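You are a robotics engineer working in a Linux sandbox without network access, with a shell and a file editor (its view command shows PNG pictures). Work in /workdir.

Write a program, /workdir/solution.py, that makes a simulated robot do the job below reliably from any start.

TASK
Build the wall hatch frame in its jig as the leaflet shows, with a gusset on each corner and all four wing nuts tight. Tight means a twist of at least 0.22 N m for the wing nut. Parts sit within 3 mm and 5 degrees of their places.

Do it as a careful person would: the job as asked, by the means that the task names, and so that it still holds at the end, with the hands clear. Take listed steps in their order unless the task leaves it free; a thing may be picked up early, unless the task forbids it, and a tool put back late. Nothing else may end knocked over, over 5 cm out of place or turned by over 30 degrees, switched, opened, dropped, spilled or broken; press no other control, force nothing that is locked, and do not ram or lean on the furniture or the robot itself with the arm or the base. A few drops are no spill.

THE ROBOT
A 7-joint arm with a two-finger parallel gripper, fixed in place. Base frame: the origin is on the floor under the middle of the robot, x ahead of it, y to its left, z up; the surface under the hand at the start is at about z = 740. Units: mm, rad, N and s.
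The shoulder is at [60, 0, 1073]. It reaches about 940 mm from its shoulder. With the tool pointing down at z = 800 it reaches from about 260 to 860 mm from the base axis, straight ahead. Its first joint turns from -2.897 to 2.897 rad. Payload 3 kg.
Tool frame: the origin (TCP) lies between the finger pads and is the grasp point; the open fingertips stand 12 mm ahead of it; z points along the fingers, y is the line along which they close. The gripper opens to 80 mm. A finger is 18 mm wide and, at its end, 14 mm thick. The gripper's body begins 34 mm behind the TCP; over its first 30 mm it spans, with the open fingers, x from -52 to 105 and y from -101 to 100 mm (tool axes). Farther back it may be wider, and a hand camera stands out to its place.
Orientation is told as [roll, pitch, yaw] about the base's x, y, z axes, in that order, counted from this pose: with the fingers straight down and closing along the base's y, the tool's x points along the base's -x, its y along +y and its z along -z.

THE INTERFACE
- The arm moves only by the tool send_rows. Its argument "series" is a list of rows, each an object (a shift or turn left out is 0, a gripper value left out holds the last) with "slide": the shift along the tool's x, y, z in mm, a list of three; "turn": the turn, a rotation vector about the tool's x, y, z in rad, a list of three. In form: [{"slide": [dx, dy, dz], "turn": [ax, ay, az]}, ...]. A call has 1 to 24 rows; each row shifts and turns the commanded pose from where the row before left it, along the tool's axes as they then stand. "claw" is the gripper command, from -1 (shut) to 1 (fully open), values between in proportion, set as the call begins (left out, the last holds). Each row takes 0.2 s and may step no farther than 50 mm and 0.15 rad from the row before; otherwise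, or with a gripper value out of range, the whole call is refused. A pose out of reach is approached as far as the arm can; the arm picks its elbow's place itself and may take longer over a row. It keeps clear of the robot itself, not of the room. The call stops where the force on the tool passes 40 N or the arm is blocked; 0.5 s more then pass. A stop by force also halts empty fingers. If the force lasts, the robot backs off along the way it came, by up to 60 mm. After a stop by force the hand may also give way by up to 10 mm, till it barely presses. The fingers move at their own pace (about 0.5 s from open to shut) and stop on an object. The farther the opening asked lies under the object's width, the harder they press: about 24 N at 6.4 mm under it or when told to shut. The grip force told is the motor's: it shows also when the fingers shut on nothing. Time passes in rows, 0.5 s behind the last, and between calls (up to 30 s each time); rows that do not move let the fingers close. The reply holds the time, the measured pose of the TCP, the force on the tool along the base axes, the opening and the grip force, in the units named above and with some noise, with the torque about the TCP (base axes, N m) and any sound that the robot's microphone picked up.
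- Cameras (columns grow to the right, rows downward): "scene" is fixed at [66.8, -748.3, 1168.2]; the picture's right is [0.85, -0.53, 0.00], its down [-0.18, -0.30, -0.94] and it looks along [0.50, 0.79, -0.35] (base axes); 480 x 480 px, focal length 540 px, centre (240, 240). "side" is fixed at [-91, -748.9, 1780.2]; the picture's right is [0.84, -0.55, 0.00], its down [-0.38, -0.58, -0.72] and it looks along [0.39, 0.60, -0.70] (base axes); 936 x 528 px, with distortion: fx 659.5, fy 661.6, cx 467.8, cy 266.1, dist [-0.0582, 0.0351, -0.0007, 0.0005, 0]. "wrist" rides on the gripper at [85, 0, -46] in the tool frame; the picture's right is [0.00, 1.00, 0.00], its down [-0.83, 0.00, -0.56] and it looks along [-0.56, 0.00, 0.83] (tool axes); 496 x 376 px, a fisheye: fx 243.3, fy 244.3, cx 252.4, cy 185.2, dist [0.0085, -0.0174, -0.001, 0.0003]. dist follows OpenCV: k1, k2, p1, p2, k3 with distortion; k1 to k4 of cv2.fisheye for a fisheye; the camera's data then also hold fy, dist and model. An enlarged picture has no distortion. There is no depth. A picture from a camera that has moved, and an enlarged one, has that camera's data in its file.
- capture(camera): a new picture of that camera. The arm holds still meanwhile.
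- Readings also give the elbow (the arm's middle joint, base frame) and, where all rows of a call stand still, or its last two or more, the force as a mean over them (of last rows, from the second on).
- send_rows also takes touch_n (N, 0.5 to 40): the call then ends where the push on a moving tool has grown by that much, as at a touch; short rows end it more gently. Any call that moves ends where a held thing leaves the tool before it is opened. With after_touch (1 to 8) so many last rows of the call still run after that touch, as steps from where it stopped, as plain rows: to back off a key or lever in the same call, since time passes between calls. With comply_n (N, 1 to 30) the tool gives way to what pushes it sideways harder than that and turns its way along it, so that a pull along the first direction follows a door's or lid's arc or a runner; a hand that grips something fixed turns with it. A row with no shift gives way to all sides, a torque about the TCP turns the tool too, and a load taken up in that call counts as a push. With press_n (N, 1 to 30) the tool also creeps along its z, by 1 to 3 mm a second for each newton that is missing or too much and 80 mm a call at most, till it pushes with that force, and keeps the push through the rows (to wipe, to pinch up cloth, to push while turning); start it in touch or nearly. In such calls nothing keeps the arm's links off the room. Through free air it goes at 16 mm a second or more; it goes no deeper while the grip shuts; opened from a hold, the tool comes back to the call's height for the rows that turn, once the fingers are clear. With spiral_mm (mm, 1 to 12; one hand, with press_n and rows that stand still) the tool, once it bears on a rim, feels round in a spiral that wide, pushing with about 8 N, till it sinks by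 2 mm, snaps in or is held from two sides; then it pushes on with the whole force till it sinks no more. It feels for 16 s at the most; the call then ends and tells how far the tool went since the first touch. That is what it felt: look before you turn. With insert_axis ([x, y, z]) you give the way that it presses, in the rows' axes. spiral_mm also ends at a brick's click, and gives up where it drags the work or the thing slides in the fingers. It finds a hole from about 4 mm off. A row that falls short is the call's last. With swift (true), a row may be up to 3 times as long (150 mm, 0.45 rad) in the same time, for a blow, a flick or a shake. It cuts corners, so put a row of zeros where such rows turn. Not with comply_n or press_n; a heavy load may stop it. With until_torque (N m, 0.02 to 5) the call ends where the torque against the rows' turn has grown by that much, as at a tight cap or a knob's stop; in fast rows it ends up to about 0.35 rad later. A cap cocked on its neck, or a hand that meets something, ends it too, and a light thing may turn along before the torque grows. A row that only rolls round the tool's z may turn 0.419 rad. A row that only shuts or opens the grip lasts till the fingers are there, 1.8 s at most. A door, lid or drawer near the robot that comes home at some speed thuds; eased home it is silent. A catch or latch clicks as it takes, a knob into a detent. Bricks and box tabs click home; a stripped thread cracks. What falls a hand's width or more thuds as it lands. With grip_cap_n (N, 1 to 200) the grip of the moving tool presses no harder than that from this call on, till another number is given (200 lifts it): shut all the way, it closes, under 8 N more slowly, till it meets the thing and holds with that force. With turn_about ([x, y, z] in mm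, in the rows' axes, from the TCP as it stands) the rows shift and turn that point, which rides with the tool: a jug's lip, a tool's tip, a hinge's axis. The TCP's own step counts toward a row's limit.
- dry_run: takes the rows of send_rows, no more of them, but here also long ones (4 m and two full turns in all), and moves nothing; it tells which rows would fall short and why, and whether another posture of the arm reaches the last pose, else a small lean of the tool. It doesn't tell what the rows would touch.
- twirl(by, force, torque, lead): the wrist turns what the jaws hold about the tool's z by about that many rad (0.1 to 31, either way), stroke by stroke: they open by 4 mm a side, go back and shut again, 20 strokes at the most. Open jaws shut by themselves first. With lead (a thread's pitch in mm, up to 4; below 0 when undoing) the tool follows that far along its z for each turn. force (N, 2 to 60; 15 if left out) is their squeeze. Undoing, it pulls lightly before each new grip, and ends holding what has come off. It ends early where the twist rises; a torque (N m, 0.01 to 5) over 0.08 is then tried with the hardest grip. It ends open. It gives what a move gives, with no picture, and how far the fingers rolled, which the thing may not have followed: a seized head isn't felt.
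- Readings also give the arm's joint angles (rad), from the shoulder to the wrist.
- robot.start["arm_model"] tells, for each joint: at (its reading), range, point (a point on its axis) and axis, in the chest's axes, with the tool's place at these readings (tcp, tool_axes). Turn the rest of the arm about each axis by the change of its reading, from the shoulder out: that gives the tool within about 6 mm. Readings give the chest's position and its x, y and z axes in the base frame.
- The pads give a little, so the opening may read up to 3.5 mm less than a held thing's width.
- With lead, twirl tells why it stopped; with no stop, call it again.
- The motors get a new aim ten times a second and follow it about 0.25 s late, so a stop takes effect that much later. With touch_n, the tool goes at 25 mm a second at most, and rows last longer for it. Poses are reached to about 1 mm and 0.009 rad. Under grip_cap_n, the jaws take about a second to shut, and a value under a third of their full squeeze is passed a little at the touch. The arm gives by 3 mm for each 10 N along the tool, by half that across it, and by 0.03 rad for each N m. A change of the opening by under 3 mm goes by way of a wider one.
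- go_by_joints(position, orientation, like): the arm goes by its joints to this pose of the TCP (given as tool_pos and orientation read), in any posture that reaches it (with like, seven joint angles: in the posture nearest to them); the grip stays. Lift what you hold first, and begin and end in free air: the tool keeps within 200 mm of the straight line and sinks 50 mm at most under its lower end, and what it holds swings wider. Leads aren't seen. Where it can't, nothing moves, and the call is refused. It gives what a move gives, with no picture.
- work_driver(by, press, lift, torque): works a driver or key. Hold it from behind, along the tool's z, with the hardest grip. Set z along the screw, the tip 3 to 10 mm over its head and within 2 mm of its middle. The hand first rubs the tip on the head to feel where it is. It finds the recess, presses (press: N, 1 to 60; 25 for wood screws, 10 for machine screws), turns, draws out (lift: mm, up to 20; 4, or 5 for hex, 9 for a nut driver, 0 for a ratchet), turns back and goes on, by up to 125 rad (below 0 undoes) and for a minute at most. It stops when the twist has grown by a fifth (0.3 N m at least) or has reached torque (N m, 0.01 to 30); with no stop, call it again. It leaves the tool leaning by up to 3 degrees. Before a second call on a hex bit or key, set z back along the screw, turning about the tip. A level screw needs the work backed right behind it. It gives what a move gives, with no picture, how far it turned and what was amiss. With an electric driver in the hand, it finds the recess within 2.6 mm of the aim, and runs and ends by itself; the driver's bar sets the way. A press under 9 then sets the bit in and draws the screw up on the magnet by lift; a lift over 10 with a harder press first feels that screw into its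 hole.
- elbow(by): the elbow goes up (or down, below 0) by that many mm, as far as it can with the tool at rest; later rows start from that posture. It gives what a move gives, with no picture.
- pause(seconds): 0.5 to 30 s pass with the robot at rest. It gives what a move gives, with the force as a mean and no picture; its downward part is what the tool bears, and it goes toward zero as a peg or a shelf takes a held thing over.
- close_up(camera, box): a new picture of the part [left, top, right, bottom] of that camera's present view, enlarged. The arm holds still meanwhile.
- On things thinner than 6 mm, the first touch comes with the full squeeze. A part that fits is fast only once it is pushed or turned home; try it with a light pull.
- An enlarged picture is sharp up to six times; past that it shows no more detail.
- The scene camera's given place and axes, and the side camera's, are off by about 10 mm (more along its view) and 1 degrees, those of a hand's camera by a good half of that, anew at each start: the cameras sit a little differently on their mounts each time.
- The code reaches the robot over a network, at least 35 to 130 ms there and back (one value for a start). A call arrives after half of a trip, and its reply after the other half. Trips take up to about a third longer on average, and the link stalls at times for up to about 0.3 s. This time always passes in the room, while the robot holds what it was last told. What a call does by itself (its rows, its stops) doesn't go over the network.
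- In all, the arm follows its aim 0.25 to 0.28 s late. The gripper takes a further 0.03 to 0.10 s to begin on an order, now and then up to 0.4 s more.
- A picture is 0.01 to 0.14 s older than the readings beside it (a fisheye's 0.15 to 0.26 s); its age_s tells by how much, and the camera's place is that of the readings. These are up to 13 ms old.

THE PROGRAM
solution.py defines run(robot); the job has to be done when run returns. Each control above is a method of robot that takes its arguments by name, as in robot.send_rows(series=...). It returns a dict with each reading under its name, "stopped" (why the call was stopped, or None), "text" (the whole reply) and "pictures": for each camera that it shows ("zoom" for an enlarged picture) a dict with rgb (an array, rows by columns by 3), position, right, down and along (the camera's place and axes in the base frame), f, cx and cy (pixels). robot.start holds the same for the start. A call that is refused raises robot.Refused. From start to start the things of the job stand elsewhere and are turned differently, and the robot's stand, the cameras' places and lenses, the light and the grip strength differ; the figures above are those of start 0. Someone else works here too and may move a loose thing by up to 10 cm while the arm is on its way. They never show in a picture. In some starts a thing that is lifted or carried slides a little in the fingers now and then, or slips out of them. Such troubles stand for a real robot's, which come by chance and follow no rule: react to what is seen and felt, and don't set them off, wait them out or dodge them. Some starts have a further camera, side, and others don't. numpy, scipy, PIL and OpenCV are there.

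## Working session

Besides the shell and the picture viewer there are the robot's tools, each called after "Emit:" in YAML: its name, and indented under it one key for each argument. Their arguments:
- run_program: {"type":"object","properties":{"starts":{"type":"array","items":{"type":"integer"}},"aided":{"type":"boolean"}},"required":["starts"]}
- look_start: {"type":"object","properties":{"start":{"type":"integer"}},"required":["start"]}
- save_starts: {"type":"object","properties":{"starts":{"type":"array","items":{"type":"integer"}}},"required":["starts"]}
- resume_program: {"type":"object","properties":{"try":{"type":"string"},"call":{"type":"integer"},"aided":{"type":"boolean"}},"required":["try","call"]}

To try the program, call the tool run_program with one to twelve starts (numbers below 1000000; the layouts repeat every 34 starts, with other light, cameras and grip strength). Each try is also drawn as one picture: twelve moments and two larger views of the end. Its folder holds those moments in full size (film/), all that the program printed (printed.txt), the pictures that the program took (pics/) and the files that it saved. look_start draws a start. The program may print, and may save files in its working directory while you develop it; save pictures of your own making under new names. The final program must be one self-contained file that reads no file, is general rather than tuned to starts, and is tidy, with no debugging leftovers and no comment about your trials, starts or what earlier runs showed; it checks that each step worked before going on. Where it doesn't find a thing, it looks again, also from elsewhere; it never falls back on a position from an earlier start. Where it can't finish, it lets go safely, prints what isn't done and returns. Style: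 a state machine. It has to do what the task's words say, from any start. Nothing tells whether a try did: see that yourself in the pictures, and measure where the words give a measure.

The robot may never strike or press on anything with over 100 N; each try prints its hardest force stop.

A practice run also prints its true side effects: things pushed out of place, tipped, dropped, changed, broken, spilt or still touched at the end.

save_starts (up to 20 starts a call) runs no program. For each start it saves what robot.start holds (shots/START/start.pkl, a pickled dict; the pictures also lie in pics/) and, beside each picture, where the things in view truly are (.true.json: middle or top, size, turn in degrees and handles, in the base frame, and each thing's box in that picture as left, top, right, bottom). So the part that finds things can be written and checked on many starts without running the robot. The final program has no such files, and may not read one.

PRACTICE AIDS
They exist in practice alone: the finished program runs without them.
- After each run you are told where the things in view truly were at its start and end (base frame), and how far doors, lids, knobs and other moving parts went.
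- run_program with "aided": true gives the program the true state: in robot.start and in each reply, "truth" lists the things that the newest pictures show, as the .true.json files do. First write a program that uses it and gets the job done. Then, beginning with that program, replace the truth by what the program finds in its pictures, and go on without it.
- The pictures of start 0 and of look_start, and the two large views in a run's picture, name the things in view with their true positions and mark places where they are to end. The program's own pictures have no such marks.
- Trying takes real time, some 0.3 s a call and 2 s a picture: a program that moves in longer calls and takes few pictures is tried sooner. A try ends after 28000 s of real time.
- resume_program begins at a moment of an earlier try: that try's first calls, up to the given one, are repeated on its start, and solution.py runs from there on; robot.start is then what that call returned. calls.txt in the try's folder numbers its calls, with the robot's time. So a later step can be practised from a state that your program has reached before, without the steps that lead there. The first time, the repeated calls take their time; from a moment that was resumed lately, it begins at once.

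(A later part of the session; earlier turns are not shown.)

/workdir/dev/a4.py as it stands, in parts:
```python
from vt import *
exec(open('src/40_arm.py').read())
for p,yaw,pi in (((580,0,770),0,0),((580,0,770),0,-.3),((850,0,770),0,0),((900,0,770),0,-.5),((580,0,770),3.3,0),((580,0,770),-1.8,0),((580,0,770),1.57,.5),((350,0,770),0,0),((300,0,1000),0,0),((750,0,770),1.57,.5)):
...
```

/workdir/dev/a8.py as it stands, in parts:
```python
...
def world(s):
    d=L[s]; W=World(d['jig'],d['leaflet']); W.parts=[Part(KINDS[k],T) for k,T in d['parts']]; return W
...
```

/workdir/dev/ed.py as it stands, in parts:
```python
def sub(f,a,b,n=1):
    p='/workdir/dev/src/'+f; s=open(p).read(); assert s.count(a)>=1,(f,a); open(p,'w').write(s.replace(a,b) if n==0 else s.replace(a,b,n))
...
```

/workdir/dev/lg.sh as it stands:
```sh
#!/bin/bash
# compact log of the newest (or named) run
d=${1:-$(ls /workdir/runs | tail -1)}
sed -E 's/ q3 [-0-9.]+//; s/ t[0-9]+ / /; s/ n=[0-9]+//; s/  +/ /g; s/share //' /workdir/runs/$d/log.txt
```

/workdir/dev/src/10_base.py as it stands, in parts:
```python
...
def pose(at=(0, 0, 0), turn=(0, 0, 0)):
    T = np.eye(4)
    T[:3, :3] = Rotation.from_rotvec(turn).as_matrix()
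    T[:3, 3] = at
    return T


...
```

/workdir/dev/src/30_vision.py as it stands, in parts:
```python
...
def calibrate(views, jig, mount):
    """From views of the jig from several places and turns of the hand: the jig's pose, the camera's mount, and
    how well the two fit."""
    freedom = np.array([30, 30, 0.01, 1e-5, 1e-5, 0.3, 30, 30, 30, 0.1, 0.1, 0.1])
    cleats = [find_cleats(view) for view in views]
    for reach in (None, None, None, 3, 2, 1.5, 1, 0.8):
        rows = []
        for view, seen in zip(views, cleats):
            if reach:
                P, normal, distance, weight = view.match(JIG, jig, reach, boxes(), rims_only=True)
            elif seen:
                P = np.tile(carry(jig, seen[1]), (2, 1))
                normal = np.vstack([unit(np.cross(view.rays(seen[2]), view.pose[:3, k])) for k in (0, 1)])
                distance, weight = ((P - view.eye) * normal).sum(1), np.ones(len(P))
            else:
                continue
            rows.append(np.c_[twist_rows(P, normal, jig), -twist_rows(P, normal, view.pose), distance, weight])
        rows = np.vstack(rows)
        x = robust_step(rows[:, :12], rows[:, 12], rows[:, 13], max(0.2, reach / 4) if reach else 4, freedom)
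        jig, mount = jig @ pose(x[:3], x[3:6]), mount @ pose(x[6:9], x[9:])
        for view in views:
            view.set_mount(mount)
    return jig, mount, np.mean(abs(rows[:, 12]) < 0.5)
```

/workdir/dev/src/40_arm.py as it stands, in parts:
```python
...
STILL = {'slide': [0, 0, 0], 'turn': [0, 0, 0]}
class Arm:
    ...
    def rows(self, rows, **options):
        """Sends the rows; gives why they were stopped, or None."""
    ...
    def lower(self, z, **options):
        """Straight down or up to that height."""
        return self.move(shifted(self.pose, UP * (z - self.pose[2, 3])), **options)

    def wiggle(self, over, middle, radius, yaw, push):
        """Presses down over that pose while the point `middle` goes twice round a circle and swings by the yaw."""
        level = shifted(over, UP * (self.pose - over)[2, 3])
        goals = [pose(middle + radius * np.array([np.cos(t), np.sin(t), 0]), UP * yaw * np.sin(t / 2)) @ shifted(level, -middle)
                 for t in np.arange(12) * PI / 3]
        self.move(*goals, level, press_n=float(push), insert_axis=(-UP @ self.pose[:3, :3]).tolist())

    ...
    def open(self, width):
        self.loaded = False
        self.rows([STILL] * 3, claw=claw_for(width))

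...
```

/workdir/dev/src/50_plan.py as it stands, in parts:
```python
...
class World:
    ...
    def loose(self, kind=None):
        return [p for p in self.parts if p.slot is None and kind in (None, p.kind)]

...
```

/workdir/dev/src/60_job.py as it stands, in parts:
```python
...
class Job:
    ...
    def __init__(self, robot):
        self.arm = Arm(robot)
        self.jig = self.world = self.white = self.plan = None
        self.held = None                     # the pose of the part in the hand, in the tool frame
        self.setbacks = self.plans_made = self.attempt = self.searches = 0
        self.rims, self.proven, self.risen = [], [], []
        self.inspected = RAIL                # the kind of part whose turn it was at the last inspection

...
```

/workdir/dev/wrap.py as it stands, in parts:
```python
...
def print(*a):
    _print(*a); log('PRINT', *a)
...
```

```bash
cd /workdir/dev; ./lg.sh 024_start6 | cut -c1-200; ls /workdir/runs/024_start6/pics | tail -12; python3 - <<'E'
from PIL import Image
import glob
fs=sorted(glob.glob('/workdir/runs/024_start6/pics/*.png'))[-5:]
print(fs)
ims=[Image.open(f).convert('RGB') for f in fs]
W=Image.new('RGB',(1500,900))
x=0;y=0
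for i in ims:
    if x+i.width>1500: x=0;y+=480
    W.paste(i,(x,y)); x+=i.width
W.save('m.png')
E
```

```text
 194 capture taken
 195 pause seconds=0.5 [268.1 9.6 38.4] o[.002 -.013 1.511] F[.1 .7 2.7] M[.00 .03 -.03] w0.0 
 196 capture taken
 197 capture taken
 198 [268.1 9.6 38.4] o[.002 -.013 1.511] F[-.3 1.1 2.8] M[.06 .03 .02] w0.0 
 199 touch_n=5 [268.1 9.9 56.3] o[.002 -.013 1.511] F[.0 .2 .1] M[.03 .00 .03] w0.0 
 200 capture taken
 201 claw=1.0 [268.1 10.0 56.3] o[.002 -.013 1.511] F[-.0 -.2 .1] M[-.01 .03 -.03] w79.7 
 202 capture taken
229_wrist.json
229_wrist.png
231_scene.json
231_scene.png
232_side.json
232_side.png
235_wrist.json
235_wrist.png
237_wrist.json
237_wrist.png
['/workdir/runs/024_start6/pics/229_wrist.png', '/workdir/runs/024_start6/pics/231_scene.png', '/workdir/runs/024_start6/pics/232_side.png', '/workdir/runs/024_start6/pics/235_wrist.png', '/workdir/runs/024_start6/pics/237_wrist.png']
```

View /workdir/dev/m.png

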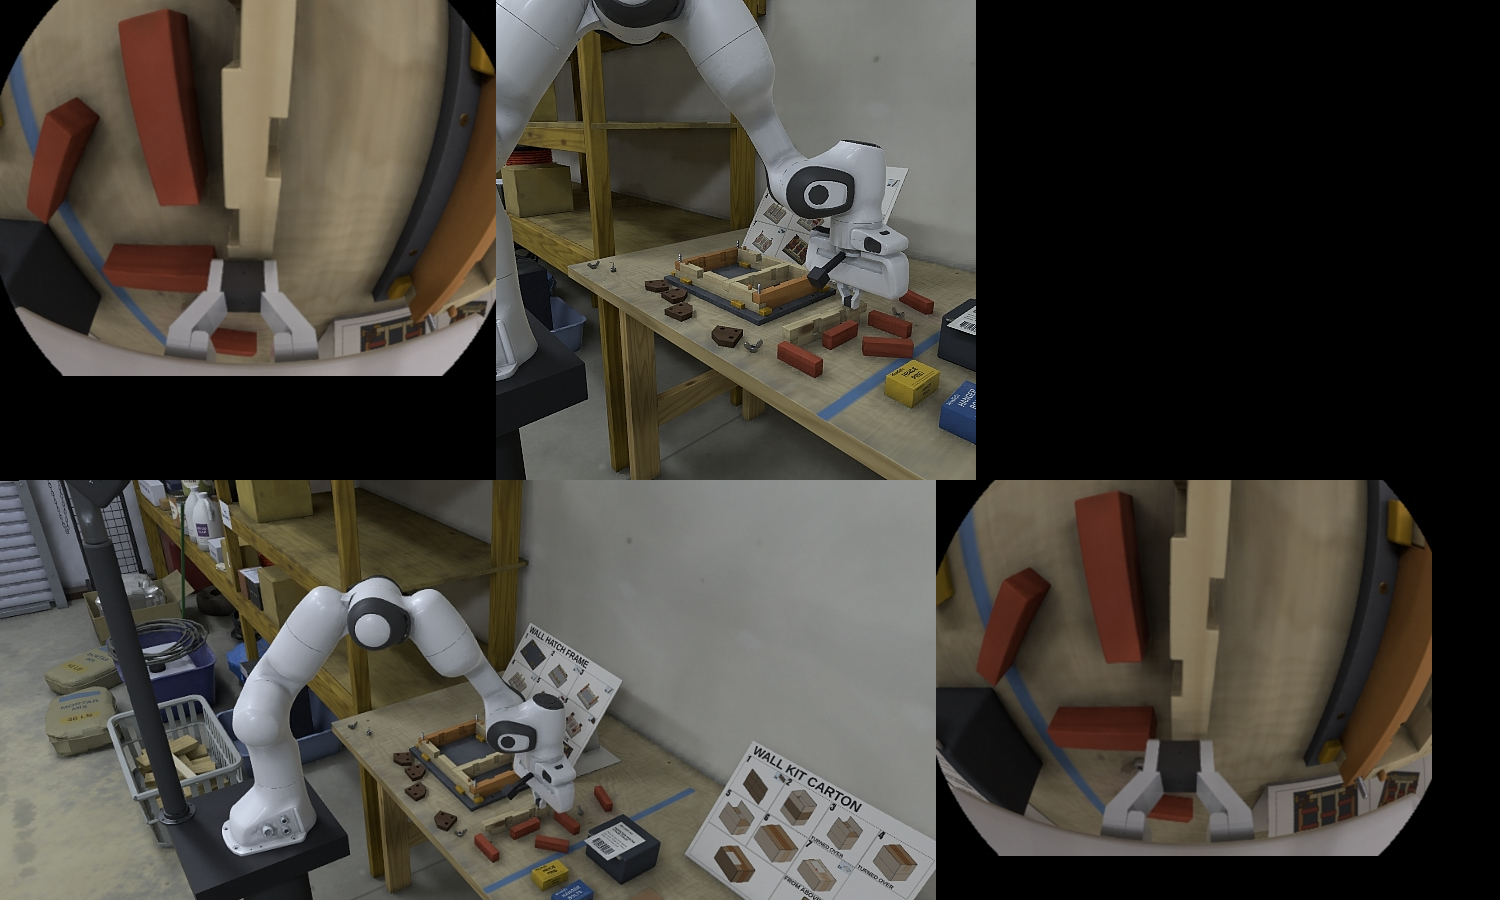

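```bash
cd /workdir/dev; python3 - <<'E'
from ed import *
sub('60_job.py','''        self.held = None
        if plan and plan.part in world.loose():
''','''        self.held = None
        self.arm.rise(50)
        if plan and plan.part in world.loose():
''')
sub('40_arm.py','''    def wiggle(self, over,''','''    def rise(self, by):
        """Comes to rest and goes straight up."""
        self.rows([STILL] * 2)
        self.lower(self.pose[2, 3] + by, step=20)

    def wiggle(self, over,''')
sub('30_vision.py','''    for reach in (None, None, None, 3,''','''    if not any(cleats):
        return jig, mount, 0.
    for reach in (None, None, None, 3,''')
E
cat ed.py chk.py; python3 build.py; python3 chk.py
```

```text
def sub(f,a,b,n=1):
    p='/workdir/dev/src/'+f; s=open(p).read(); assert s.count(a)>=1,(f,a); open(p,'w').write(s.replace(a,b) if n==0 else s.replace(a,b,n))
def between(f,a,b,new):
    """replaces from the start of a up to (not including) b"""
    p='/workdir/dev/src/'+f; s=open(p).read(); i=s.index(a); j=s.index(b,i+1) if b else len(s); open(p,'w').write(s[:i]+new+s[j:])
"""undefined globals in solution.py"""
import ast,builtins,sys
t=ast.parse(open('/workdir/solution.py').read()); st=set(dir(builtins))
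for n in ast.walk(t):
    if isinstance(n,ast.Name) and isinstance(n.ctx,ast.Store): st.add(n.id)
    elif isinstance(n,(ast.FunctionDef,ast.ClassDef)): st.add(n.name)
    elif isinstance(n,ast.arg): st.add(n.arg)
    elif isinstance(n,ast.alias): st.add((n.asname or n.name).split('.')[0])
    elif isinstance(n,ast.ExceptHandler) and n.name: st.add(n.name)
print('undefined',{n.id for n in ast.walk(t) if isinstance(n,ast.Name) and n.id not in st})
at={n.attr for n in ast.walk(t) if isinstance(n,ast.Attribute) and isinstance(n.ctx,ast.Store)}|st
print('attrs',{n.attr for n in ast.walk(t) if isinstance(n,ast.Attribute) and n.attr not in at and ast.unparse(n.value).split('.')[-1] in('self','arm','world','plan','part','grip','nut','joint','slot')})
used={n.id for n in ast.walk(t) if isinstance(n,ast.Name) and isinstance(n.ctx,ast.Load)}|{n.attr for n in ast.walk(t) if isinstance(n,ast.Attribute) and isinstance(n.ctx,ast.Load)}
print('unused',{n.name for n in ast.walk(t) if isinstance(n,(ast.FunctionDef,ast.ClassDef)) and n.name not in used and n.name[0]!='_'}|{x.id for n in t.body if isinstance(n,ast.Assign) for x in ast.walk(n) if isinstance(x,ast.Name) and x.id not in used})
undefined set()
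attrs set()
unused {'persistent_id', '_PIC', 'persistent_load'}
```

Emit:
run_program:
  starts: [1,2,3,5,6,7,8,9]

```text
start 1: the program ran to its end; ended at 1339 s after 656 calls; force stops 0; side effects: none; picture: runs/025_start1/film.png
truly, at the start (base frame, mm): notched rail middle [230.0, 570.0, 768.0], turned 42.0 degrees; drilled end stud middle [182.0, 683.0, 759.0], turned 45.0 degrees; grooved inner stud middle [741.0, 434.0, 759.0], turned 53.0 degrees; notched rail middle [192.0, 604.0, 768.0], turned 49.0 degrees; drilled end stud middle [174.0, 760.0, 759.0], turned -142.0 degrees; grooved inner stud middle [554.0, 345.0, 759.0], turned 54.0 degrees; short blocking piece middle [500.0, 116.0, 753.0], turned -117.0 degrees; short blocking piece middle [335.0, 201.0, 753.0], turned 132.0 degrees; short blocking piece middle [614.0, 260.0, 753.0], turned -147.0 degrees; short blocking piece middle [445.0, 179.0, 753.0], turned -18.0 degrees; short blocking piece middle [682.0, 224.0, 753.0], turned -160.0 degrees; corner gusset middle [254.0, 357.0, 746.0], turned 33.0 degrees; corner gusset middle [69.0, 453.0, 746.0], turned -110.0 degrees; corner gusset middle [286.0, 280.0, 746.0], turned -41.0 degrees; corner gusset middle [158.0, 401.0, 746.0], turned 145.0 degrees; wing nut middle [16.0, 575.0, 749.0], turned 37.0 degrees
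truly, at the end (base frame, mm): notched rail middle [443.0, 506.0, 781.0], turned 135.0 degrees; drilled end stud middle [287.0, 534.0, 771.0], turned -135.0 degrees; grooved inner stud middle [409.0, 411.0, 771.0], turned 45.0 degrees; notched rail middle [314.0, 378.0, 781.0], turned 135.0 degrees; drilled end stud middle [470.0, 349.0, 771.0], turned 45.0 degrees; grooved inner stud middle [348.0, 473.0, 771.0], turned -135.0 degrees; short blocking piece middle [379.0, 442.0, 777.0], turned -45.0 degrees; short blocking piece middle [294.0, 480.0, 777.0], turned 135.0 degrees; short blocking piece middle [342.0, 528.0, 777.0], turned -45.0 degrees; short blocking piece middle [464.0, 404.0, 777.0], turned -45.0 degrees; short blocking piece middle [415.0, 356.0, 777.0], turned -46.0 degrees; corner gusset middle [406.0, 307.0, 796.0], turned 44.0 degrees; corner gusset middle [350.0, 576.0, 796.0], turned -135.0 degrees; corner gusset middle [244.0, 470.0, 796.0], turned -46.0 degrees; corner gusset middle [513.0, 413.0, 796.0], turned 135.0 degrees; wing nut middle [535.0, 413.0, 811.0], turned 33.0 degrees
grasp: the fingers did not get the wing nut as meant
calls 656 real 2168

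start 2: the program ran to its end; ended at 1231 s after 643 calls; force stops 0; side effects: none; picture: runs/025_start2/film.png
truly, at the start (base frame, mm): notched rail middle [311.0, 608.0, 768.0], turned 47.0 degrees; drilled end stud middle [264.0, 714.0, 759.0], turned 43.0 degrees; grooved inner stud middle [590.0, 282.0, 759.0], turned 46.0 degrees; notched rail middle [275.0, 631.0, 768.0], turned 45.0 degrees; drilled end stud middle [244.0, 778.0, 759.0], turned 51.0 degrees; grooved inner stud middle [677.0, 306.0, 759.0], turned 45.0 degrees; short blocking piece middle [694.0, 176.0, 753.0], turned -123.0 degrees; short blocking piece middle [602.0, 125.0, 753.0], turned 10.0 degrees; short blocking piece middle [706.0, 420.0, 753.0], turned 47.0 degrees; short blocking piece middle [841.0, 402.0, 753.0], turned 59.0 degrees; short blocking piece middle [692.0, 263.0, 753.0], turned -136.0 degrees; corner gusset middle [256.0, 434.0, 746.0], turned -23.0 degrees; corner gusset middle [314.0, 364.0, 746.0], turned -51.0 degrees; corner gusset middle [370.0, 316.0, 746.0], turned -36.0 degrees; corner gusset middle [463.0, 263.0, 746.0], turned 35.0 degrees; wing nut middle [164.0, 619.0, 749.0], turned -112.0 degrees
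truly, at the end (base frame, mm): notched rail middle [549.0, 541.0, 781.0], turned 135.0 degrees; drilled end stud middle [393.0, 570.0, 771.0], turned -135.0 degrees; grooved inner stud middle [515.0, 446.0, 771.0], turned 45.0 degrees; notched rail middle [421.0, 413.0, 781.0], turned 135.0 degrees; drilled end stud middle [577.0, 384.0, 771.0], turned 45.0 degrees; grooved inner stud middle [454.0, 508.0, 771.0], turned -135.0 degrees; short blocking piece middle [570.0, 439.0, 777.0], turned 135.0 degrees; short blocking piece middle [485.0, 477.0, 777.0], turned 134.0 degrees; short blocking piece middle [400.0, 515.0, 777.0], turned 135.0 degrees; short blocking piece middle [521.0, 391.0, 777.0], turned -45.0 degrees; short blocking piece middle [448.0, 563.0, 777.0], turned -46.0 degrees; corner gusset middle [350.0, 506.0, 796.0], turned -44.0 degrees; corner gusset middle [512.0, 342.0, 796.0], turned 46.0 degrees; corner gusset middle [619.0, 449.0, 796.0], turned 135.0 degrees; corner gusset middle [457.0, 612.0, 796.0], turned -134.0 degrees; wing nut middle [457.0, 634.0, 811.0], turned -111.0 degrees
calls 643 real 2022

start 3: the program ran to its end; ended at 1310 s after 667 calls; force stops 0; side effects: none; picture: runs/025_start3/film.png
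truly, at the start (base frame, mm): notched rail middle [264.0, 528.0, 768.0], turned 38.0 degrees; drilled end stud middle [228.0, 643.0, 759.0], turned 46.0 degrees; grooved inner stud middle [610.0, 416.0, 759.0], turned -47.0 degrees; notched rail middle [199.0, 548.0, 768.0], turned 42.0 degrees; drilled end stud middle [217.0, 736.0, 759.0], turned 54.0 degrees; grooved inner stud middle [606.0, 235.0, 759.0], turned 45.0 degrees; short blocking piece middle [478.0, 90.0, 753.0], turned 51.0 degrees; short blocking piece middle [558.0, 88.0, 753.0], turned 36.0 degrees; short blocking piece middle [530.0, 258.0, 753.0], turned -158.0 degrees; short blocking piece middle [733.0, 199.0, 753.0], turned -144.0 degrees; short blocking piece middle [753.0, 375.0, 753.0], turned 154.0 degrees; corner gusset middle [133.0, 395.0, 746.0], turned -39.0 degrees; corner gusset middle [205.0, 353.0, 746.0], turned 95.0 degrees; corner gusset middle [290.0, 248.0, 746.0], turned 14.0 degrees; corner gusset middle [426.0, 182.0, 746.0], turned -11.0 degrees; wing nut middle [136.0, 628.0, 749.0], turned 117.0 degrees
truly, at the end (base frame, mm): notched rail middle [478.0, 470.0, 781.0], turned 135.0 degrees; drilled end stud middle [322.0, 499.0, 771.0], turned -135.0 degrees; grooved inner stud middle [444.0, 376.0, 771.0], turned 45.0 degrees; notched rail middle [349.0, 343.0, 781.0], turned 135.0 degrees; drilled end stud middle [506.0, 314.0, 771.0], turned 45.0 degrees; grooved inner stud middle [383.0, 438.0, 771.0], turned -135.0 degrees; short blocking piece middle [376.0, 492.0, 777.0], turned 135.0 degrees; short blocking piece middle [413.0, 407.0, 777.0], turned 135.0 degrees; short blocking piece middle [328.0, 445.0, 777.0], turned 135.0 degrees; short blocking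 piece middle [450.0, 321.0, 777.0], turned 135.0 degrees; short blocking piece middle [499.0, 369.0, 777.0], turned 135.0 degrees; corner gusset middle [386.0, 541.0, 796.0], turned -135.0 degrees; corner gusset middle [548.0, 379.0, 796.0], turned 133.0 degrees; corner gusset middle [441.0, 272.0, 796.0], turned 44.0 degrees; corner gusset middle [279.0, 436.0, 796.0], turned -44.0 degrees; wing nut middle [570.0, 378.0, 811.0], turned 52.0 degrees
calls 667 real 2159

start 5: the program ran to its end; ended at 1434 s after 729 calls; force stops 0; side effects: none; picture: runs/025_start5/film.png
truly, at the start (base frame, mm): notched rail middle [274.0, 622.0, 768.0], turned 47.0 degrees; drilled end stud middle [205.0, 707.0, 759.0], turned 45.0 degrees; grooved inner stud middle [513.0, 288.0, 759.0], turned 51.0 degrees; notched rail middle [247.0, 668.0, 768.0], turned 41.0 degrees; drilled end stud middle [176.0, 822.0, 759.0], turned 179.0 degrees; grooved inner stud middle [590.0, 281.0, 759.0], turned 38.0 degrees; short blocking piece middle [508.0, 140.0, 753.0], turned 71.0 degrees; short blocking piece middle [690.0, 284.0, 753.0], turned 39.0 degrees; short blocking piece middle [638.0, 419.0, 753.0], turned 131.0 degrees; short blocking piece middle [588.0, 119.0, 753.0], turned 58.0 degrees; short blocking piece middle [864.0, 337.0, 753.0], turned 149.0 degrees; corner gusset middle [212.0, 428.0, 746.0], turned -31.0 degrees; corner gusset middle [96.0, 508.0, 746.0], turned -126.0 degrees; corner gusset middle [291.0, 377.0, 746.0], turned 98.0 degrees; corner gusset middle [379.0, 299.0, 746.0], turned -28.0 degrees; wing nut middle [52.0, 662.0, 749.0], turned -20.0 degrees
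truly, at the end (base frame, mm): notched rail middle [478.0, 541.0, 781.0], turned 135.0 degrees; drilled end stud middle [321.0, 570.0, 771.0], turned -135.0 degrees; grooved inner stud middle [445.0, 446.0, 771.0], turned 45.0 degrees; notched rail middle [350.0, 413.0, 781.0], turned 135.0 degrees; drilled end stud middle [506.0, 385.0, 771.0], turned 45.0 degrees; grooved inner stud middle [383.0, 508.0, 771.0], turned -135.0 degrees; short blocking piece middle [414.0, 477.0, 777.0], turned 135.0 degrees; short blocking piece middle [328.0, 515.0, 777.0], turned 135.0 degrees; short blocking piece middle [499.0, 440.0, 777.0], turned -45.0 degrees; short blocking piece middle [376.0, 563.0, 777.0], turned 135.0 degrees; short blocking piece middle [451.0, 392.0, 777.0], turned -45.0 degrees; corner gusset middle [279.0, 505.0, 796.0], turned -44.0 degrees; corner gusset middle [386.0, 612.0, 796.0], turned -135.0 degrees; corner gusset middle [548.0, 448.0, 796.0], turned 135.0 degrees; corner gusset middle [442.0, 343.0, 796.0], turned 46.0 degrees; wing nut middle [258.0, 506.0, 811.0], turned -84.0 degrees
One wing nut does not get tight.
inspect: one wing nut is not in its place
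No wing nut can be got at.
Not done: 1 x wing nut.
calls 729 real 2311

start 6: the program ran to its end; ended at 1766 s after 856 calls; force stops 0; side effects: none; picture: runs/025_start6/film.png
truly, at the start (base frame, mm): notched rail middle [585.0, 153.0, 768.0], turned 6.0 degrees; drilled end stud middle [685.0, 255.0, 759.0], turned -6.0 degrees; grooved inner stud middle [570.0, -247.0, 759.0], turned 11.0 degrees; notched rail middle [555.0, 202.0, 768.0], turned 0.0 degrees; drilled end stud middle [562.0, 326.0, 759.0], turned 5.0 degrees; grooved inner stud middle [549.0, -303.0, 759.0], turned 0.0 degrees; short blocking piece middle [525.0, -347.0, 753.0], turned 1.0 degrees; short blocking piece middle [449.0, -106.0, 753.0], turned -89.0 degrees; short blocking piece middle [764.0, -364.0, 753.0], turned -111.0 degrees; short blocking piece middle [544.0, -427.0, 753.0], turned -48.0 degrees; short blocking piece middle [626.0, -384.0, 753.0], turned 90.0 degrees; corner gusset middle [421.0, 74.0, 746.0], turned 153.0 degrees; corner gusset middle [424.0, -2.0, 746.0], turned -93.0 degrees; corner gusset middle [385.0, -77.0, 746.0], turned -83.0 degrees; corner gusset middle [380.0, -212.0, 746.0], turned 118.0 degrees; wing nut middle [404.0, 247.0, 749.0], turned -119.0 degrees
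truly, at the end (base frame, mm): notched rail middle [489.0, -55.0, 781.0], turned -90.0 degrees; drilled end stud middle [581.0, 76.0, 771.0], turned 180.0 degrees; grooved inner stud middle [579.0, -99.0, 771.0], turned 0.0 degrees; notched rail middle [671.0, -55.0, 781.0], turned -90.0 degrees; drilled end stud middle [579.0, -185.0, 771.0], turned 0.0 degrees; grooved inner stud middle [580.0, -12.0, 771.0], turned 180.0 degrees; short blocking piece middle [613.0, -142.0, 777.0], turned -90.0 degrees; short blocking piece middle [580.0, -55.0, 777.0], turned -90.0 degrees; short blocking piece middle [545.0, -142.0, 777.0], turned 90.0 degrees; short blocking piece middle [614.0, 32.0, 777.0], turned 90.0 degrees; short blocking piece middle [547.0, 32.0, 777.0], turned -90.0 degrees; corner gusset middle [504.0, -170.0, 796.0], turned -1.0 degrees; corner gusset middle [505.0, 61.0, 796.0], turned -90.0 degrees; corner gusset middle [656.0, 61.0, 796.0], turned 179.0 degrees; corner gusset middle [655.0, -170.0, 796.0], turned 89.0 degrees; wing nut middle [489.0, -185.0, 811.0], turned 168.0 degrees
approach: the hand was stopped on its way
grasp: the hand touched something on its way down to the end stud
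approach: the hand was stopped on its way
approach: the hand was stopped on its way
approach: the hand was stopped on its way
approach: the hand was stopped on its way
approach: the hand was stopped on its way
grasp: the hand touched something on its way down to the end stud
calls 856 real 3163

start 7: the program ran to its end; ended at 1417 s after 718 calls; force stops 0; side effects: none; picture: runs/025_start7/film.png
truly, at the start (base frame, mm): notched rail middle [290.0, 574.0, 768.0], turned 45.0 degrees; drilled end stud middle [205.0, 636.0, 759.0], turned 45.0 degrees; grooved inner stud middle [577.0, 316.0, 759.0], turned 48.0 degrees; notched rail middle [247.0, 603.0, 768.0], turned 40.0 degrees; drilled end stud middle [151.0, 644.0, 759.0], turned 40.0 degrees; grooved inner stud middle [586.0, 211.0, 759.0], turned -141.0 degrees; short blocking piece middle [725.0, 208.0, 753.0], turned 10.0 degrees; short blocking piece middle [579.0, 91.0, 753.0], turned 61.0 degrees; short blocking piece middle [823.0, 298.0, 753.0], turned -85.0 degrees; short blocking piece middle [497.0, 15.0, 753.0], turned 123.0 degrees; short blocking piece middle [642.0, 143.0, 753.0], turned -27.0 degrees; corner gusset middle [31.0, 527.0, 746.0], turned 97.0 degrees; corner gusset middle [163.0, 414.0, 746.0], turned 44.0 degrees; corner gusset middle [270.0, 309.0, 746.0], turned 47.0 degrees; corner gusset middle [341.0, 233.0, 746.0], turned 164.0 degrees; wing nut middle [198.0, 287.0, 749.0], turned 124.0 degrees
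truly, at the end (base frame, mm): notched rail middle [478.0, 471.0, 781.0], turned 135.0 degrees; drilled end stud middle [505.0, 314.0, 771.0], turned 45.0 degrees; grooved inner stud middle [444.0, 376.0, 771.0], turned 45.0 degrees; notched rail middle [350.0, 343.0, 781.0], turned 135.0 degrees; drilled end stud middle [322.0, 499.0, 771.0], turned -135.0 degrees; grooved inner stud middle [383.0, 438.0, 771.0], turned -135.0 degrees; short blocking piece middle [328.0, 444.0, 777.0], turned 135.0 degrees; short blocking piece middle [414.0, 407.0, 777.0], turned 134.0 degrees; short blocking piece middle [450.0, 321.0, 777.0], turned 135.0 degrees; short blocking piece middle [499.0, 369.0, 777.0], turned -45.0 degrees; short blocking piece middle [377.0, 492.0, 777.0], turned 135.0 degrees; corner gusset middle [386.0, 541.0, 796.0], turned -134.0 degrees; corner gusset middle [548.0, 378.0, 796.0], turned 135.0 degrees; corner gusset middle [441.0, 272.0, 796.0], turned 45.0 degrees; corner gusset middle [278.0, 435.0, 796.0], turned -44.0 degrees; wing nut middle [442.0, 250.0, 811.0], turned -134.0 degrees
grasp: the hand touched something on its way down to the gusset
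calls 718 real 2466

start 8: the program ran to its end; ended at 1358 s after 685 calls; force stops 0; side effects: none; picture: runs/025_start8/film.png
truly, at the start (base frame, mm): notched rail middle [385.0, 667.0, 768.0], turned 39.0 degrees; drilled end stud middle [314.0, 749.0, 759.0], turned 42.0 degrees; grooved inner stud middle [700.0, 412.0, 759.0], turned 51.0 degrees; notched rail middle [333.0, 697.0, 768.0], turned 46.0 degrees; drilled end stud middle [311.0, 845.0, 759.0], turned 52.0 degrees; grooved inner stud middle [730.0, 367.0, 759.0], turned 49.0 degrees; short blocking piece middle [637.0, 111.0, 753.0], turned -26.0 degrees; short blocking piece middle [738.0, 294.0, 753.0], turned 34.0 degrees; short blocking piece middle [633.0, 267.0, 753.0], turned 116.0 degrees; short blocking piece middle [745.0, 226.0, 753.0], turned -135.0 degrees; short blocking piece middle [704.0, 539.0, 753.0], turned 136.0 degrees; corner gusset middle [279.0, 481.0, 746.0], turned 30.0 degrees; corner gusset middle [381.0, 402.0, 746.0], turned -42.0 degrees; corner gusset middle [453.0, 361.0, 746.0], turned -142.0 degrees; corner gusset middle [582.0, 223.0, 746.0], turned -134.0 degrees; wing nut middle [151.0, 613.0, 749.0], turned -97.0 degrees
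truly, at the end (base frame, mm): notched rail middle [456.0, 449.0, 781.0], turned 135.0 degrees; drilled end stud middle [428.0, 605.0, 771.0], turned -135.0 degrees; grooved inner stud middle [550.0, 482.0, 771.0], turned 45.0 degrees; notched rail middle [584.0, 577.0, 781.0], turned -45.0 degrees; drilled end stud middle [612.0, 420.0, 771.0], turned 45.0 degrees; grooved inner stud middle [489.0, 544.0, 771.0], turned -135.0 degrees; short blocking piece middle [605.0, 475.0, 777.0], turned -45.0 degrees; short blocking piece middle [557.0, 427.0, 777.0], turned -45.0 degrees; short blocking piece middle [520.0, 513.0, 777.0], turned 135.0 degrees; short blocking piece middle [435.0, 551.0, 777.0], turned -45.0 degrees; short blocking piece middle [483.0, 599.0, 777.0], turned -45.0 degrees; corner gusset middle [654.0, 484.0, 796.0], turned 134.0 degrees; corner gusset middle [547.0, 379.0, 796.0], turned 47.0 degrees; corner gusset middle [491.0, 648.0, 796.0], turned -136.0 degrees; corner gusset middle [384.0, 542.0, 796.0], turned -45.0 degrees; wing nut middle [363.0, 542.0, 811.0], turned -105.0 degrees
grasp: the fingers did not get the gusset as meant
calls 685 real 2307

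start 9: the program ran to its end; ended at 1305 s after 654 calls; force stops 0; side effects: none; picture: runs/025_start9/film.png
truly, at the start (base frame, mm): notched rail middle [211.0, 574.0, 768.0], turned 45.0 degrees; drilled end stud middle [227.0, 748.0, 759.0], turned -119.0 degrees; grooved inner stud middle [452.0, 262.0, 759.0], turned 40.0 degrees; notched rail middle [144.0, 571.0, 768.0], turned 45.0 degrees; drilled end stud middle [38.0, 662.0, 759.0], turned 49.0 degrees; grooved inner stud middle [548.0, 241.0, 759.0], turned 47.0 degrees; short blocking piece middle [476.0, 29.0, 753.0], turned -104.0 degrees; short blocking piece middle [566.0, 130.0, 753.0], turned 126.0 degrees; short blocking piece middle [830.0, 292.0, 753.0], turned 117.0 degrees; short blocking piece middle [632.0, 265.0, 753.0], turned -129.0 degrees; short blocking piece middle [630.0, 186.0, 753.0], turned -147.0 degrees; corner gusset middle [113.0, 414.0, 746.0], turned -49.0 degrees; corner gusset middle [185.0, 299.0, 746.0], turned 147.0 degrees; corner gusset middle [274.0, 251.0, 746.0], turned -51.0 degrees; corner gusset middle [320.0, 167.0, 746.0], turned 150.0 degrees; wing nut middle [19.0, 405.0, 749.0], turned -25.0 degrees
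truly, at the end (base frame, mm): notched rail middle [279.0, 343.0, 781.0], turned 135.0 degrees; drilled end stud middle [251.0, 500.0, 771.0], turned -135.0 degrees; grooved inner stud middle [374.0, 376.0, 771.0], turned 45.0 degrees; notched rail middle [407.0, 471.0, 781.0], turned 135.0 degrees; drilled end stud middle [435.0, 314.0, 771.0], turned 45.0 degrees; grooved inner stud middle [312.0, 438.0, 771.0], turned -135.0 degrees; short blocking piece middle [428.0, 369.0, 777.0], turned 134.0 degrees; short blocking piece middle [306.0, 493.0, 777.0], turned 135.0 degrees; short blocking piece middle [380.0, 321.0, 777.0], turned 135.0 degrees; short blocking piece middle [343.0, 407.0, 777.0], turned -45.0 degrees; short blocking piece middle [258.0, 445.0, 777.0], turned -45.0 degrees; corner gusset middle [207.0, 436.0, 796.0], turned -43.0 degrees; corner gusset middle [477.0, 378.0, 796.0], turned 134.0 degrees; corner gusset middle [370.0, 272.0, 796.0], turned 44.0 degrees; corner gusset middle [316.0, 542.0, 796.0], turned -135.0 degrees; wing nut middle [187.0, 436.0, 811.0], turned -78.0 degrees
bring: the part has slipped out of the fingers
calls 654 real 2149
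```

```bash
cd /workdir/dev; python3 sm.py 025 | cut -c1-330
```

```text
025_start1
 3@28 wing  (124,-131)>(210,-80) c4.0 w33 g !grasp: the fingers did not get the wing nut   recover5  search6 [wing v53 0.64 -0.6,-0.3,-0.0] {stray wing nut [74.0 -152.0 -7.5] yaw 2.76 pitch 0.00 roll 0.00 merit 0.64 flat True} 
 158@426 wing  (-351,-163)>(130,90) c5.5 g[hand v432 0.46 0.2,-0.0,0.0]ba[hand v434 0.52 0.1,-0.0,0.0]nt
025_start2
 72@191 block (298,-5)>(-87,34) c1.0 gbae~pr[bloc v208 0.87 -2.1,0.5,-0.0]
 88@226 block (197,117)>(-87,-34) c4.5 gbae~pr[bloc v241 0.94 -2.0,1.4,0.0]
 96@241 block (305,199)>(300,100) c6.5 w19 gbS[hand v249 0.40 3.0,0.0,6.1]
025_start3
 3@28 wing  (53,-128)>(330,-200) c5.2 w33 gbS[hand v38 0.63 1.1,-0.0,0.0]
025_start5
 31@97 end s (-411,76)>(-330,70) c5.0 w19 gbS[end  v110 0.90 2.4,2.5,-0.0]
 101@262 block (417,220)>(330,130) c12.5 w19 gbS[hand v269 0.93 2.1,0.0,0.7][bloc v274 0.97 0.9,-2.2,-0.0]
 162@449 wing  (390,-27)>(130,90) c6.3 g[hand v456 0.55 -5.7,-0.0,-0.6 r0.32]ba[hand v459 0.62 -4.3,0.0,1.0 r0.20]na[hand v466 0.49 -5.0,0.0,6.0]nt !One wing nut does not get tight. 
 183@618 wing  (124,-218)>(210,-140) c2.3 w14 gbS[wing v633 0.89 0.2,2.1,-0.0]
 188@633 wing  (210,-138)>(130,-90) c2.5 gbant !inspect: one wing nut is not in its place  recover196  search197 [wing v717 0.70 4.5,0.1,3.2] {stray wing nut [245.7 199.1 1.1] yaw -0.47 pitch -0.43 roll -2.26 merit 0.70 flat False}  !No wing nut can be got at.  !Not done: 1 x wing nut. 
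025_start6
 36@122 end s (-381,-18)>(130,0) c5.5  !approach: the hand was stopped on its way  recover37  search38  {stray end stud [-380.9 -18.0 7.0] yaw 1.66 pitch -0.00 roll -0.00 merit 0.81 flat True} 
 40@142 end s (-381,-18)>(130,0) c5.5 g !grasp: the hand touched something on its way  recover42  search43  {stray end stud [-380.7 -18.3 7.0] yaw 1.66 pitch -0.00 roll -0.00 merit 0.83 flat True} 
 45@163 end s (-381,-18)>(130,0) c5.5  !approach: the hand was stopped on its way  recover46  search47  {stray end stud [-380.9 -17.9 7.0] yaw 1.66 pitch -0.00 roll -0.00 merit 0.83 flat True} 
 49@182 end s (-381,-18)>(130,0) c5.5  !approach: the hand was stopped on its way  recover50  search51  {stray end stud [-380.7 -18.3 7.0] yaw 1.66 pitch -0.00 roll -0.00 merit 0.75 flat True} 
 53@201 end s (-381,-18)>(130,0) c5.5  !approach: the hand was stopped on its way  recover54  search55  {stray end stud [-381.0 -18.0 7.0] yaw 1.66 pitch -0.00 roll -0.00 merit 0.78 flat True} 
 57@220 end s (-381,-18)>(130,0) c5.5  !approach: the hand was stopped on its way  recover58  search59  {stray end stud [-380.7 -18.4 7.0] yaw 1.66 pitch -0.00 roll -0.00 merit 0.83 flat True} 
 61@239 end s (-381,-18)>(130,0) c5.5  !approach: the hand was stopped on its way  recover62  search63  {stray end stud [-380.9 -18.2 7.0] yaw 1.66 pitch -0.00 roll -0.00 merit 0.84 flat True} 
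 65@258 end s (-381,-18)>(130,0) c5.5 g !grasp: the hand touched something on its way  recover67  search68  {stray end stud [-380.7 -18.7 7.0] yaw 1.66 pitch -0.00 roll -0.00 merit 0.83 flat True} 
 70@279 end s (-381,-19)>(130,0) c6.1 g[hand v286 0.67 4.9,0.0,2.1 r-0.05]baeep~~r
 154@487 gusse (23,-195)>(-115,75) c3.5 gba[hand v495 0.89 -0.5,-0.0,3.0 r0.08]eepr
 171@524 gusse (-128,-160)>(115,-75) c7.8 g[hand v532 0.79 8.5,0.0,-3.2]ba[hand v535 0.88 -0.3,0.0,1.3 r-0.05]eepr
025_start7
 96@234 block (366,213)>(87,-34) c6.7 g[hand v241 0.84 1.5,-0.0,0.0]bae~~~~ae~~~~ae~~~~ae~~~~ae~pr
 115@295 gusse (-356,-186)>(-115,75) c2.0 g !grasp: the hand touched something on its way  recover117  search118  {stray gusset [-317.9 -124.4 -6.0] yaw 2.31 pitch -0.00 roll 0.00 merit 0.76 flat True} 
 145@372 gusse (72,-174)>(-115,-75) c6.4 g[hand v378 0.69 8.5,0.0,-3.2]baee~pr[guss v391 0.87 0.7,-0.5,0.0 r-0.05]
 164@461 wing  (157,-162)>(130,90) c6.3 g[hand v468 0.44 0.4,-0.0,0.0]ba[hand v470 0.49 -0.2,-0.0,-0.0]nt
 171@521 wing  (470,-34)>(330,-20) c14.0 w3 gbS[hand v528 0.00 0.0,0.0,-0.0][wing v533 0.91 3.1,-0.5,0.0]
025_start8
 144@337 gusse (60,-155)>(-115,75) c4.9 g !grasp: the fingers did not get the gusset as  recover146  search147  {stray gusset [-27.7 -196.9 -6.0] yaw -1.81 pitch -0.00 roll -0.00 merit 0.79 flat True} 
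 175@493 wing  (-365,-49)>(130,90) c5.8 g[hand v499 0.54 0.8,-0.0,0.0]ba[hand v501 0.58 0.1,-0.0,0.0]na[hand v507 0.51 0.1,-0.0,0.0]nt
 189@577 wing  (151,-171)>(-130,90) c5.7 g[hand v584 0.53 0.9,-0.0,0.0]ba[hand v586 0.55 0.1,-0.0,0.0]nttttt
025_start9
 3@28 rail (-212,25)>(0,90) c2.1 gb !bring: the part has slipped out of the finge  recover6  search7  {stray rail [-210.9 25.9 7.0] yaw 1.57 pitch 0.00 roll -0.00 merit 0.71 flat True} 
 58@178 inner (180,-25)>(44,0) c4.4 gbaee~~pr
 102@279 block (425,263)>(87,-34) c7.5 g[hand v286 0.85 1.4,0.0,0.0]bae~pr
 165@496 wing  (-228,-230)>(-130,-90) c3.7 gba[hand v504 0.53 0.3,0.0,-0.0]nt
```

```bash
cd /workdir/dev; ./lg.sh 025_start6 | awk '/^36: /,/^37: /' | cut -c1-260;  ./lg.sh 025_start6 | awk '/^40: /,/^42: /' | cut -c1-260; ./lg.sh 025_start6 | awk '/^70: /,/^73: /' | cut -c1-260
```

```text
36: approach @122 end stud [-381.0 -17.8 -12.0] -> [130.5 .0 .0] fit grip [1.5 .0 31.9] w19 [.00 .00 .25 -.60 .00] open 54 cost 5.5
 123 claw=0.352 [-339.9 -12.9 85.1] o[-.005 .210 1.649] F[-.2 .0 -.2] M[.04 -.01 .01] w53.5 
 124 claw=0.352 [-368.3 -14.3 84.4] o[-.009 .237 1.179] F[.1 -.4 -.5] M[.02 .00 -.01] w53.5 row 5: the arm was blocked (forearm on something outside) {'the forearm leant on something, up to 22 N': '', 'stops so far': 1}
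PRINT approach: the hand was stopped on its way
37: recover @124 
40: approach @142 end stud [-380.9 -18.0 -12.0] -> [130.5 .0 .0] fit grip [1.5 .0 31.9] w19 [.00 .00 .25 -.60 .00] open 54 cost 5.5
 143 claw=0.352 [-375.4 -14.7 87.9] o[.002 .250 1.056] F[.5 .2 -.1] M[-.02 -.02 -.01] w53.5 {'the forearm leant on something, up to 27 N': '', 'stops so far': 2}
 fit end stud view 144 0.76 moved [.05 .14 -.00] [-.000 -.000 -.001] at [-381.07 -17.95 -12.00] 1.662
41: grasp @144 
 145 touch_n=4 [-376.1 -14.5 85.2] o[.002 .251 1.056] F[-.8 -.7 -.8] M[.12 .04 -.02] w53.5 row 2: the arm was blocked (forearm on something outside) {'the forearm leant on something, up to 36 N': '', 'stops so far': 3}
PRINT grasp: the hand touched something on its way down to the end stud
42: recover @145 
70: approach @279 end stud [-380.7 -18.7 -12.0] -> [130.5 .0 .0] fit grip [13.5 .0 31.9] w19 [.00 .00 .25 -.60 .00] open 54 cost 6.1
 280 claw=0.352 [-383.6 -3.7 87.5] o[.002 .246 1.064] F[.2 .8 .1] M[.02 -.03 -.02] w53.6 {'stops so far': 14}
 fit end stud view 281 0.77 moved [.64 .71 -.00] [-.000 -.000 .001] at [-381.44 -18.15 -12.00] 1.664
71: grasp @281 
 282 touch_n=4 [-381.2 -5.0 46.1] o[.002 .246 1.064] F[.0 -.3 .3] M[.04 -.03 -.01] w53.6 {'stops so far': 14}
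 283 [-382.9 -5.0 44.3] o[.003 .255 1.063] F[-.1 .3 .1] M[-.02 -.01 .00] w53.6 {'stops so far': 14}
 284 touch_n=4 [-382.4 -4.4 19.8] o[-.009 .248 1.060] F[.2 -.1 .0] M[.00 .01 .00] w53.6 {'stops so far': 14}
 285 claw=-1 [-382.4 -4.3 19.8] o[-.007 .248 1.060] F[.0 -.1 .0] M[-.03 -.04 -.06] w18.9 {'stops so far': 14}
 hand 0.67 moved [4.89 .01 2.07] [-.000 -.047 .000] view 286
72: bring @286 
 287 [128.7 21.4 73.1] o[.007 .295 1.571] F[.2 -.2 -1.0] M[-.04 .01 -.03] w18.8 {'stops so far': 14}
73: aim @287 
```

```bash
cd /workdir/dev; ./lg.sh 025_start5 | awk '/^162: /,/^170: /' | cut -c1-190 | head -60
```

```text
162: approach @449 wing nut [389.6 -27.2 -12.0] -> [130.5 90.5 50.0] fit grip [.0 .0 14.5] w14 [.00 .00 .00 .30 .00] open 37 cost 6.3
 450 claw=-0.074 [384.6 -30.8 86.9] o[.003 .005 .097] F[.5 -.4 .1] M[.01 -.03 .00] w37.1 
 fit wing nut view 451 0.81 moved [-.14 -.56 .00] [-.000 -.000 -.013] at [389.87 -26.70 -12.00] 2.923
163: grasp @451 
 452 touch_n=4 [391.4 -26.4 21.6] o[-.004 -.002 .079] F[.4 -.2 -.3] M[-.02 .01 .01] w37.1 
 453 [390.0 -26.5 21.5] o[.004 .003 .079] F[.1 .2 .0] M[.00 -.01 -.02] w37.1 
 454 touch_n=4 [389.9 -26.8 2.3] o[-.004 -.002 .079] F[.0 .2 -.3] M[-.01 .02 .03] w37.1 
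 455 claw=-1 [389.9 -26.8 2.3] o[-.004 -.002 .079] F[.0 -.1 -.2] M[-.01 .01 .03] w12.1 
 hand 0.55 moved [-5.68 -.00 -.58] [-.000 .321 -.000] view 456
164: bring @456 
 457 [201.9 60.7 80.9] o[-.007 -.248 2.480] F[-.1 -.2 .4] M[.02 .00 -.01] w12.1 
 458 [137.4 89.9 78.2] o[-.002 -.319 -3.000] F[-.2 .1 -.3] M[.03 -.04 .01] w12.1 
165: aim @458 
 hand 0.62 moved [-4.31 .00 1.04] [-.000 .203 -.000] view 459
 fit rail view 459 0.69 moved [-.01 .11 -.00] [-.000 .000 -.001] at [.31 90.63 .00] 3.140
166: start_thread @459 
 460 [142.0 93.2 69.0] o[-.002 -.529 -3.003] F[-.2 -.0 -.2] M[.02 -.02 .01] w12.1 
 461 [141.5 92.5 68.6] o[-.002 -.529 -3.003] F[-.5 -.4 -.2] M[.06 -.01 .01] w12.1 
 462 touch_n=2.5 [141.9 92.4 67.4] o[-.002 -.529 -3.003] F[.1 -.1 .7] M[.02 -.01 -.02] w12.1 row 4: TOUCH 
 463 press_n=3 [141.5 91.8 68.0] o[.000 .524 .135] F[-.6 -.6 3.2] M[.01 .02 .03] w12.1 
 464 [140.6 92.5 70.2] o[.000 .524 .137] F[.2 -.2 .2] M[-.02 -.01 -.02] w12.1 
 465 [140.6 92.5 70.2] o[.000 .524 .137] F[.1 .0 -.0] M[.02 .04 .00] w12.1 
167: aim @465 
 hand 0.49 moved [-4.95 .00 6.01] [-.000 -.001 .000] view 466
 fit rail view 466 0.00 moved [.00 .00 .00] [-.000 .000 .000] at [.31 90.63 .00] 3.140
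168: start_thread @466 
 467 [147.8 92.7 71.8] o[.004 -.304 2.591] F[.1 -.6 .5] M[.00 .00 -.01] w12.1 
 468 [149.6 92.1 73.6] o[.002 -.529 -3.006] F[-.1 -.1 -.3] M[.00 .01 -.05] w12.1 
 469 [148.5 93.1 72.2] o[.002 -.527 -3.007] F[-.1 -.0 .1] M[.00 .00 -.03] w12.1 
 470 touch_n=2.5 [148.5 93.0 63.8] o[-.003 -.522 -3.003] F[.1 -.2 .1] M[.02 .02 -.01] w12.1 
 471 press_n=3.0 [149.2 93.1 61.1] o[-.005 -.527 -3.008] F[.8 -1.2 2.9] M[.01 -.01 -.01] w12.1 
 472 press_n=3 [149.5 93.1 61.1] o[-.002 .524 .132] F[.4 -.6 2.6] M[.02 .05 -.04] w12.1 
 473 [149.3 94.5 64.0] o[-.002 .524 .135] F[.0 .0 -.2] M[-.01 .05 .02] w12.1 
 474 [149.6 94.6 61.2] o[-.002 .524 .135] F[-.1 .2 1.4] M[.03 .02 .02] w12.1 
 475 claw=0.075 [149.1 94.0 60.5] o[-.002 .524 .135] F[-.1 .0 .5] M[.00 .00 -.02] w43.0 
169: tighten @475 
 476 claw=0.075 [148.7 93.3 61.3] o[-.000 -.525 -3.003] F[-.4 .1 .0] M[.01 .01 -.01] w43.0 
 477 [131.5 89.5 64.6] o[-.000 -.002 -3.012] F[-.2 -.1 .0] M[-.01 -.01 .00] w43.0 
 478 [130.9 90.5 64.6] o[.002 -.002 -3.003] F[-.4 .1 -.1] M[-.04 .02 -.01] w43.0 
 479 claw=-1 until_torque=0.2 [130.9 90.4 64.4] o[.000 .003 .135] F[-.1 -.6 2.4] M[.04 -.03 .01] w4.1 
 480 claw=0.075 [130.4 90.6 64.7] o[-.000 .002 -3.006] F[-.2 .3 .1] M[-.04 -.02 .02] w43.1 
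 481 claw=-1 until_torque=0.2 [130.8 91.1 64.3] o[.000 .002 .137] F[-.0 -.6 .3] M[-.04 .06 -.02] w4.1 
 482 claw=0.075 [130.7 91.4 62.8] o[-.000 -.002 -3.006] F[.1 .1 -.1] M[.01 .00 .00] w43.0 
 483 [130.8 91.5 65.4] o[-.000 -.002 -3.006] F[-.2 .2 .1] M[.02 .01 -.01] w43.0 
 484 [130.8 90.1 65.3] o[-.000 -.002 -3.006] F[-.0 .2 .1] M[-.01 .01 .01] w43.0 
 485 claw=-1 until_torque=0.2 [130.3 89.7 65.2] o[.000 -.000 .138] F[.6 3.4 .1] M[.02 .00 .03] w3.9 
 486 claw=0.075 [131.3 88.9 64.8] o[-.000 .006 -3.005] F[-.2 .3 .2] M[.00 -.01 -.03] w43.2 
 487 [131.2 91.1 63.9] o[.007 .000 -2.996] F[.2 .0 .4] M[.01 -.02 .00] w43.2 
 488 claw=-1 until_torque=0.2 [129.7 90.9 64.7] o[-.002 .003 .131] F[-.2 -1.7 -.1] M[-.02 -.02 .04] w4.1 
 489 claw=0.075 [130.4 91.1 65.8] o[.003 .001 -3.010] F[-.4 .2 -.1] M[.02 -.03 .01] w43.0 
 490 [130.8 91.2 63.4] o[-.004 -.005 -3.010] F[-.0 .1 -.2] M[.01 .03 -.04] w43.0 
 491 [130.9 90.1 64.6] o[.004 .002 -3.010] F[.1 .1 -.0] M[.05 -.01 -.01] w43.0 
 492 claw=-1 until_torque=0.2 [131.1 90.4 64.4] o[.000 -.000 .139] F[-.4 -.5 2.1] M[-.02 .07 .01] w4.1 
 493 claw=0.075 [130.4 89.9 65.4] o[.002 .002 -3.005] F[.1 .3 .2] M[.01 .00 .00] w42.9 
 494 claw=-1 until_torque=0.2 [130.4 89.9 65.3] o[.001 .002 .131] F[1.1 2.5 1.5] M[-.07 .05 .02] w3.9 
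 495 claw=0.075 [130.5 89.9 63.8] o[.002 .000 -3.001] F[-.1 .2 .1] M[.00 .00 .03] w43.0 
 496 claw=-1 until_torque=0.2 [129.6 90.4 63.8] o[.000 -.000 .137] F[.3 -.6 .1] M[-.06 .15 .01] w4.1 
 497 claw=0.075 [130.8 90.2 64.3] o[.002 .002 -3.006] F[-.3 -.0 -.0] M[.01 -.01 .02] w43.2 
 498 claw=-1 until_torque=0.2 [130.7 90.1 64.2] o[.000 -.000 .135] F[.2 -.2 .0] M[-.05 .08 -.01] w4.5 
 499 claw=0.075 [130.0 89.6 63.7] o[.003 .000 -3.005] F[-.2 .3 .2] M[.00 -.02 -.03] w43.4 
```

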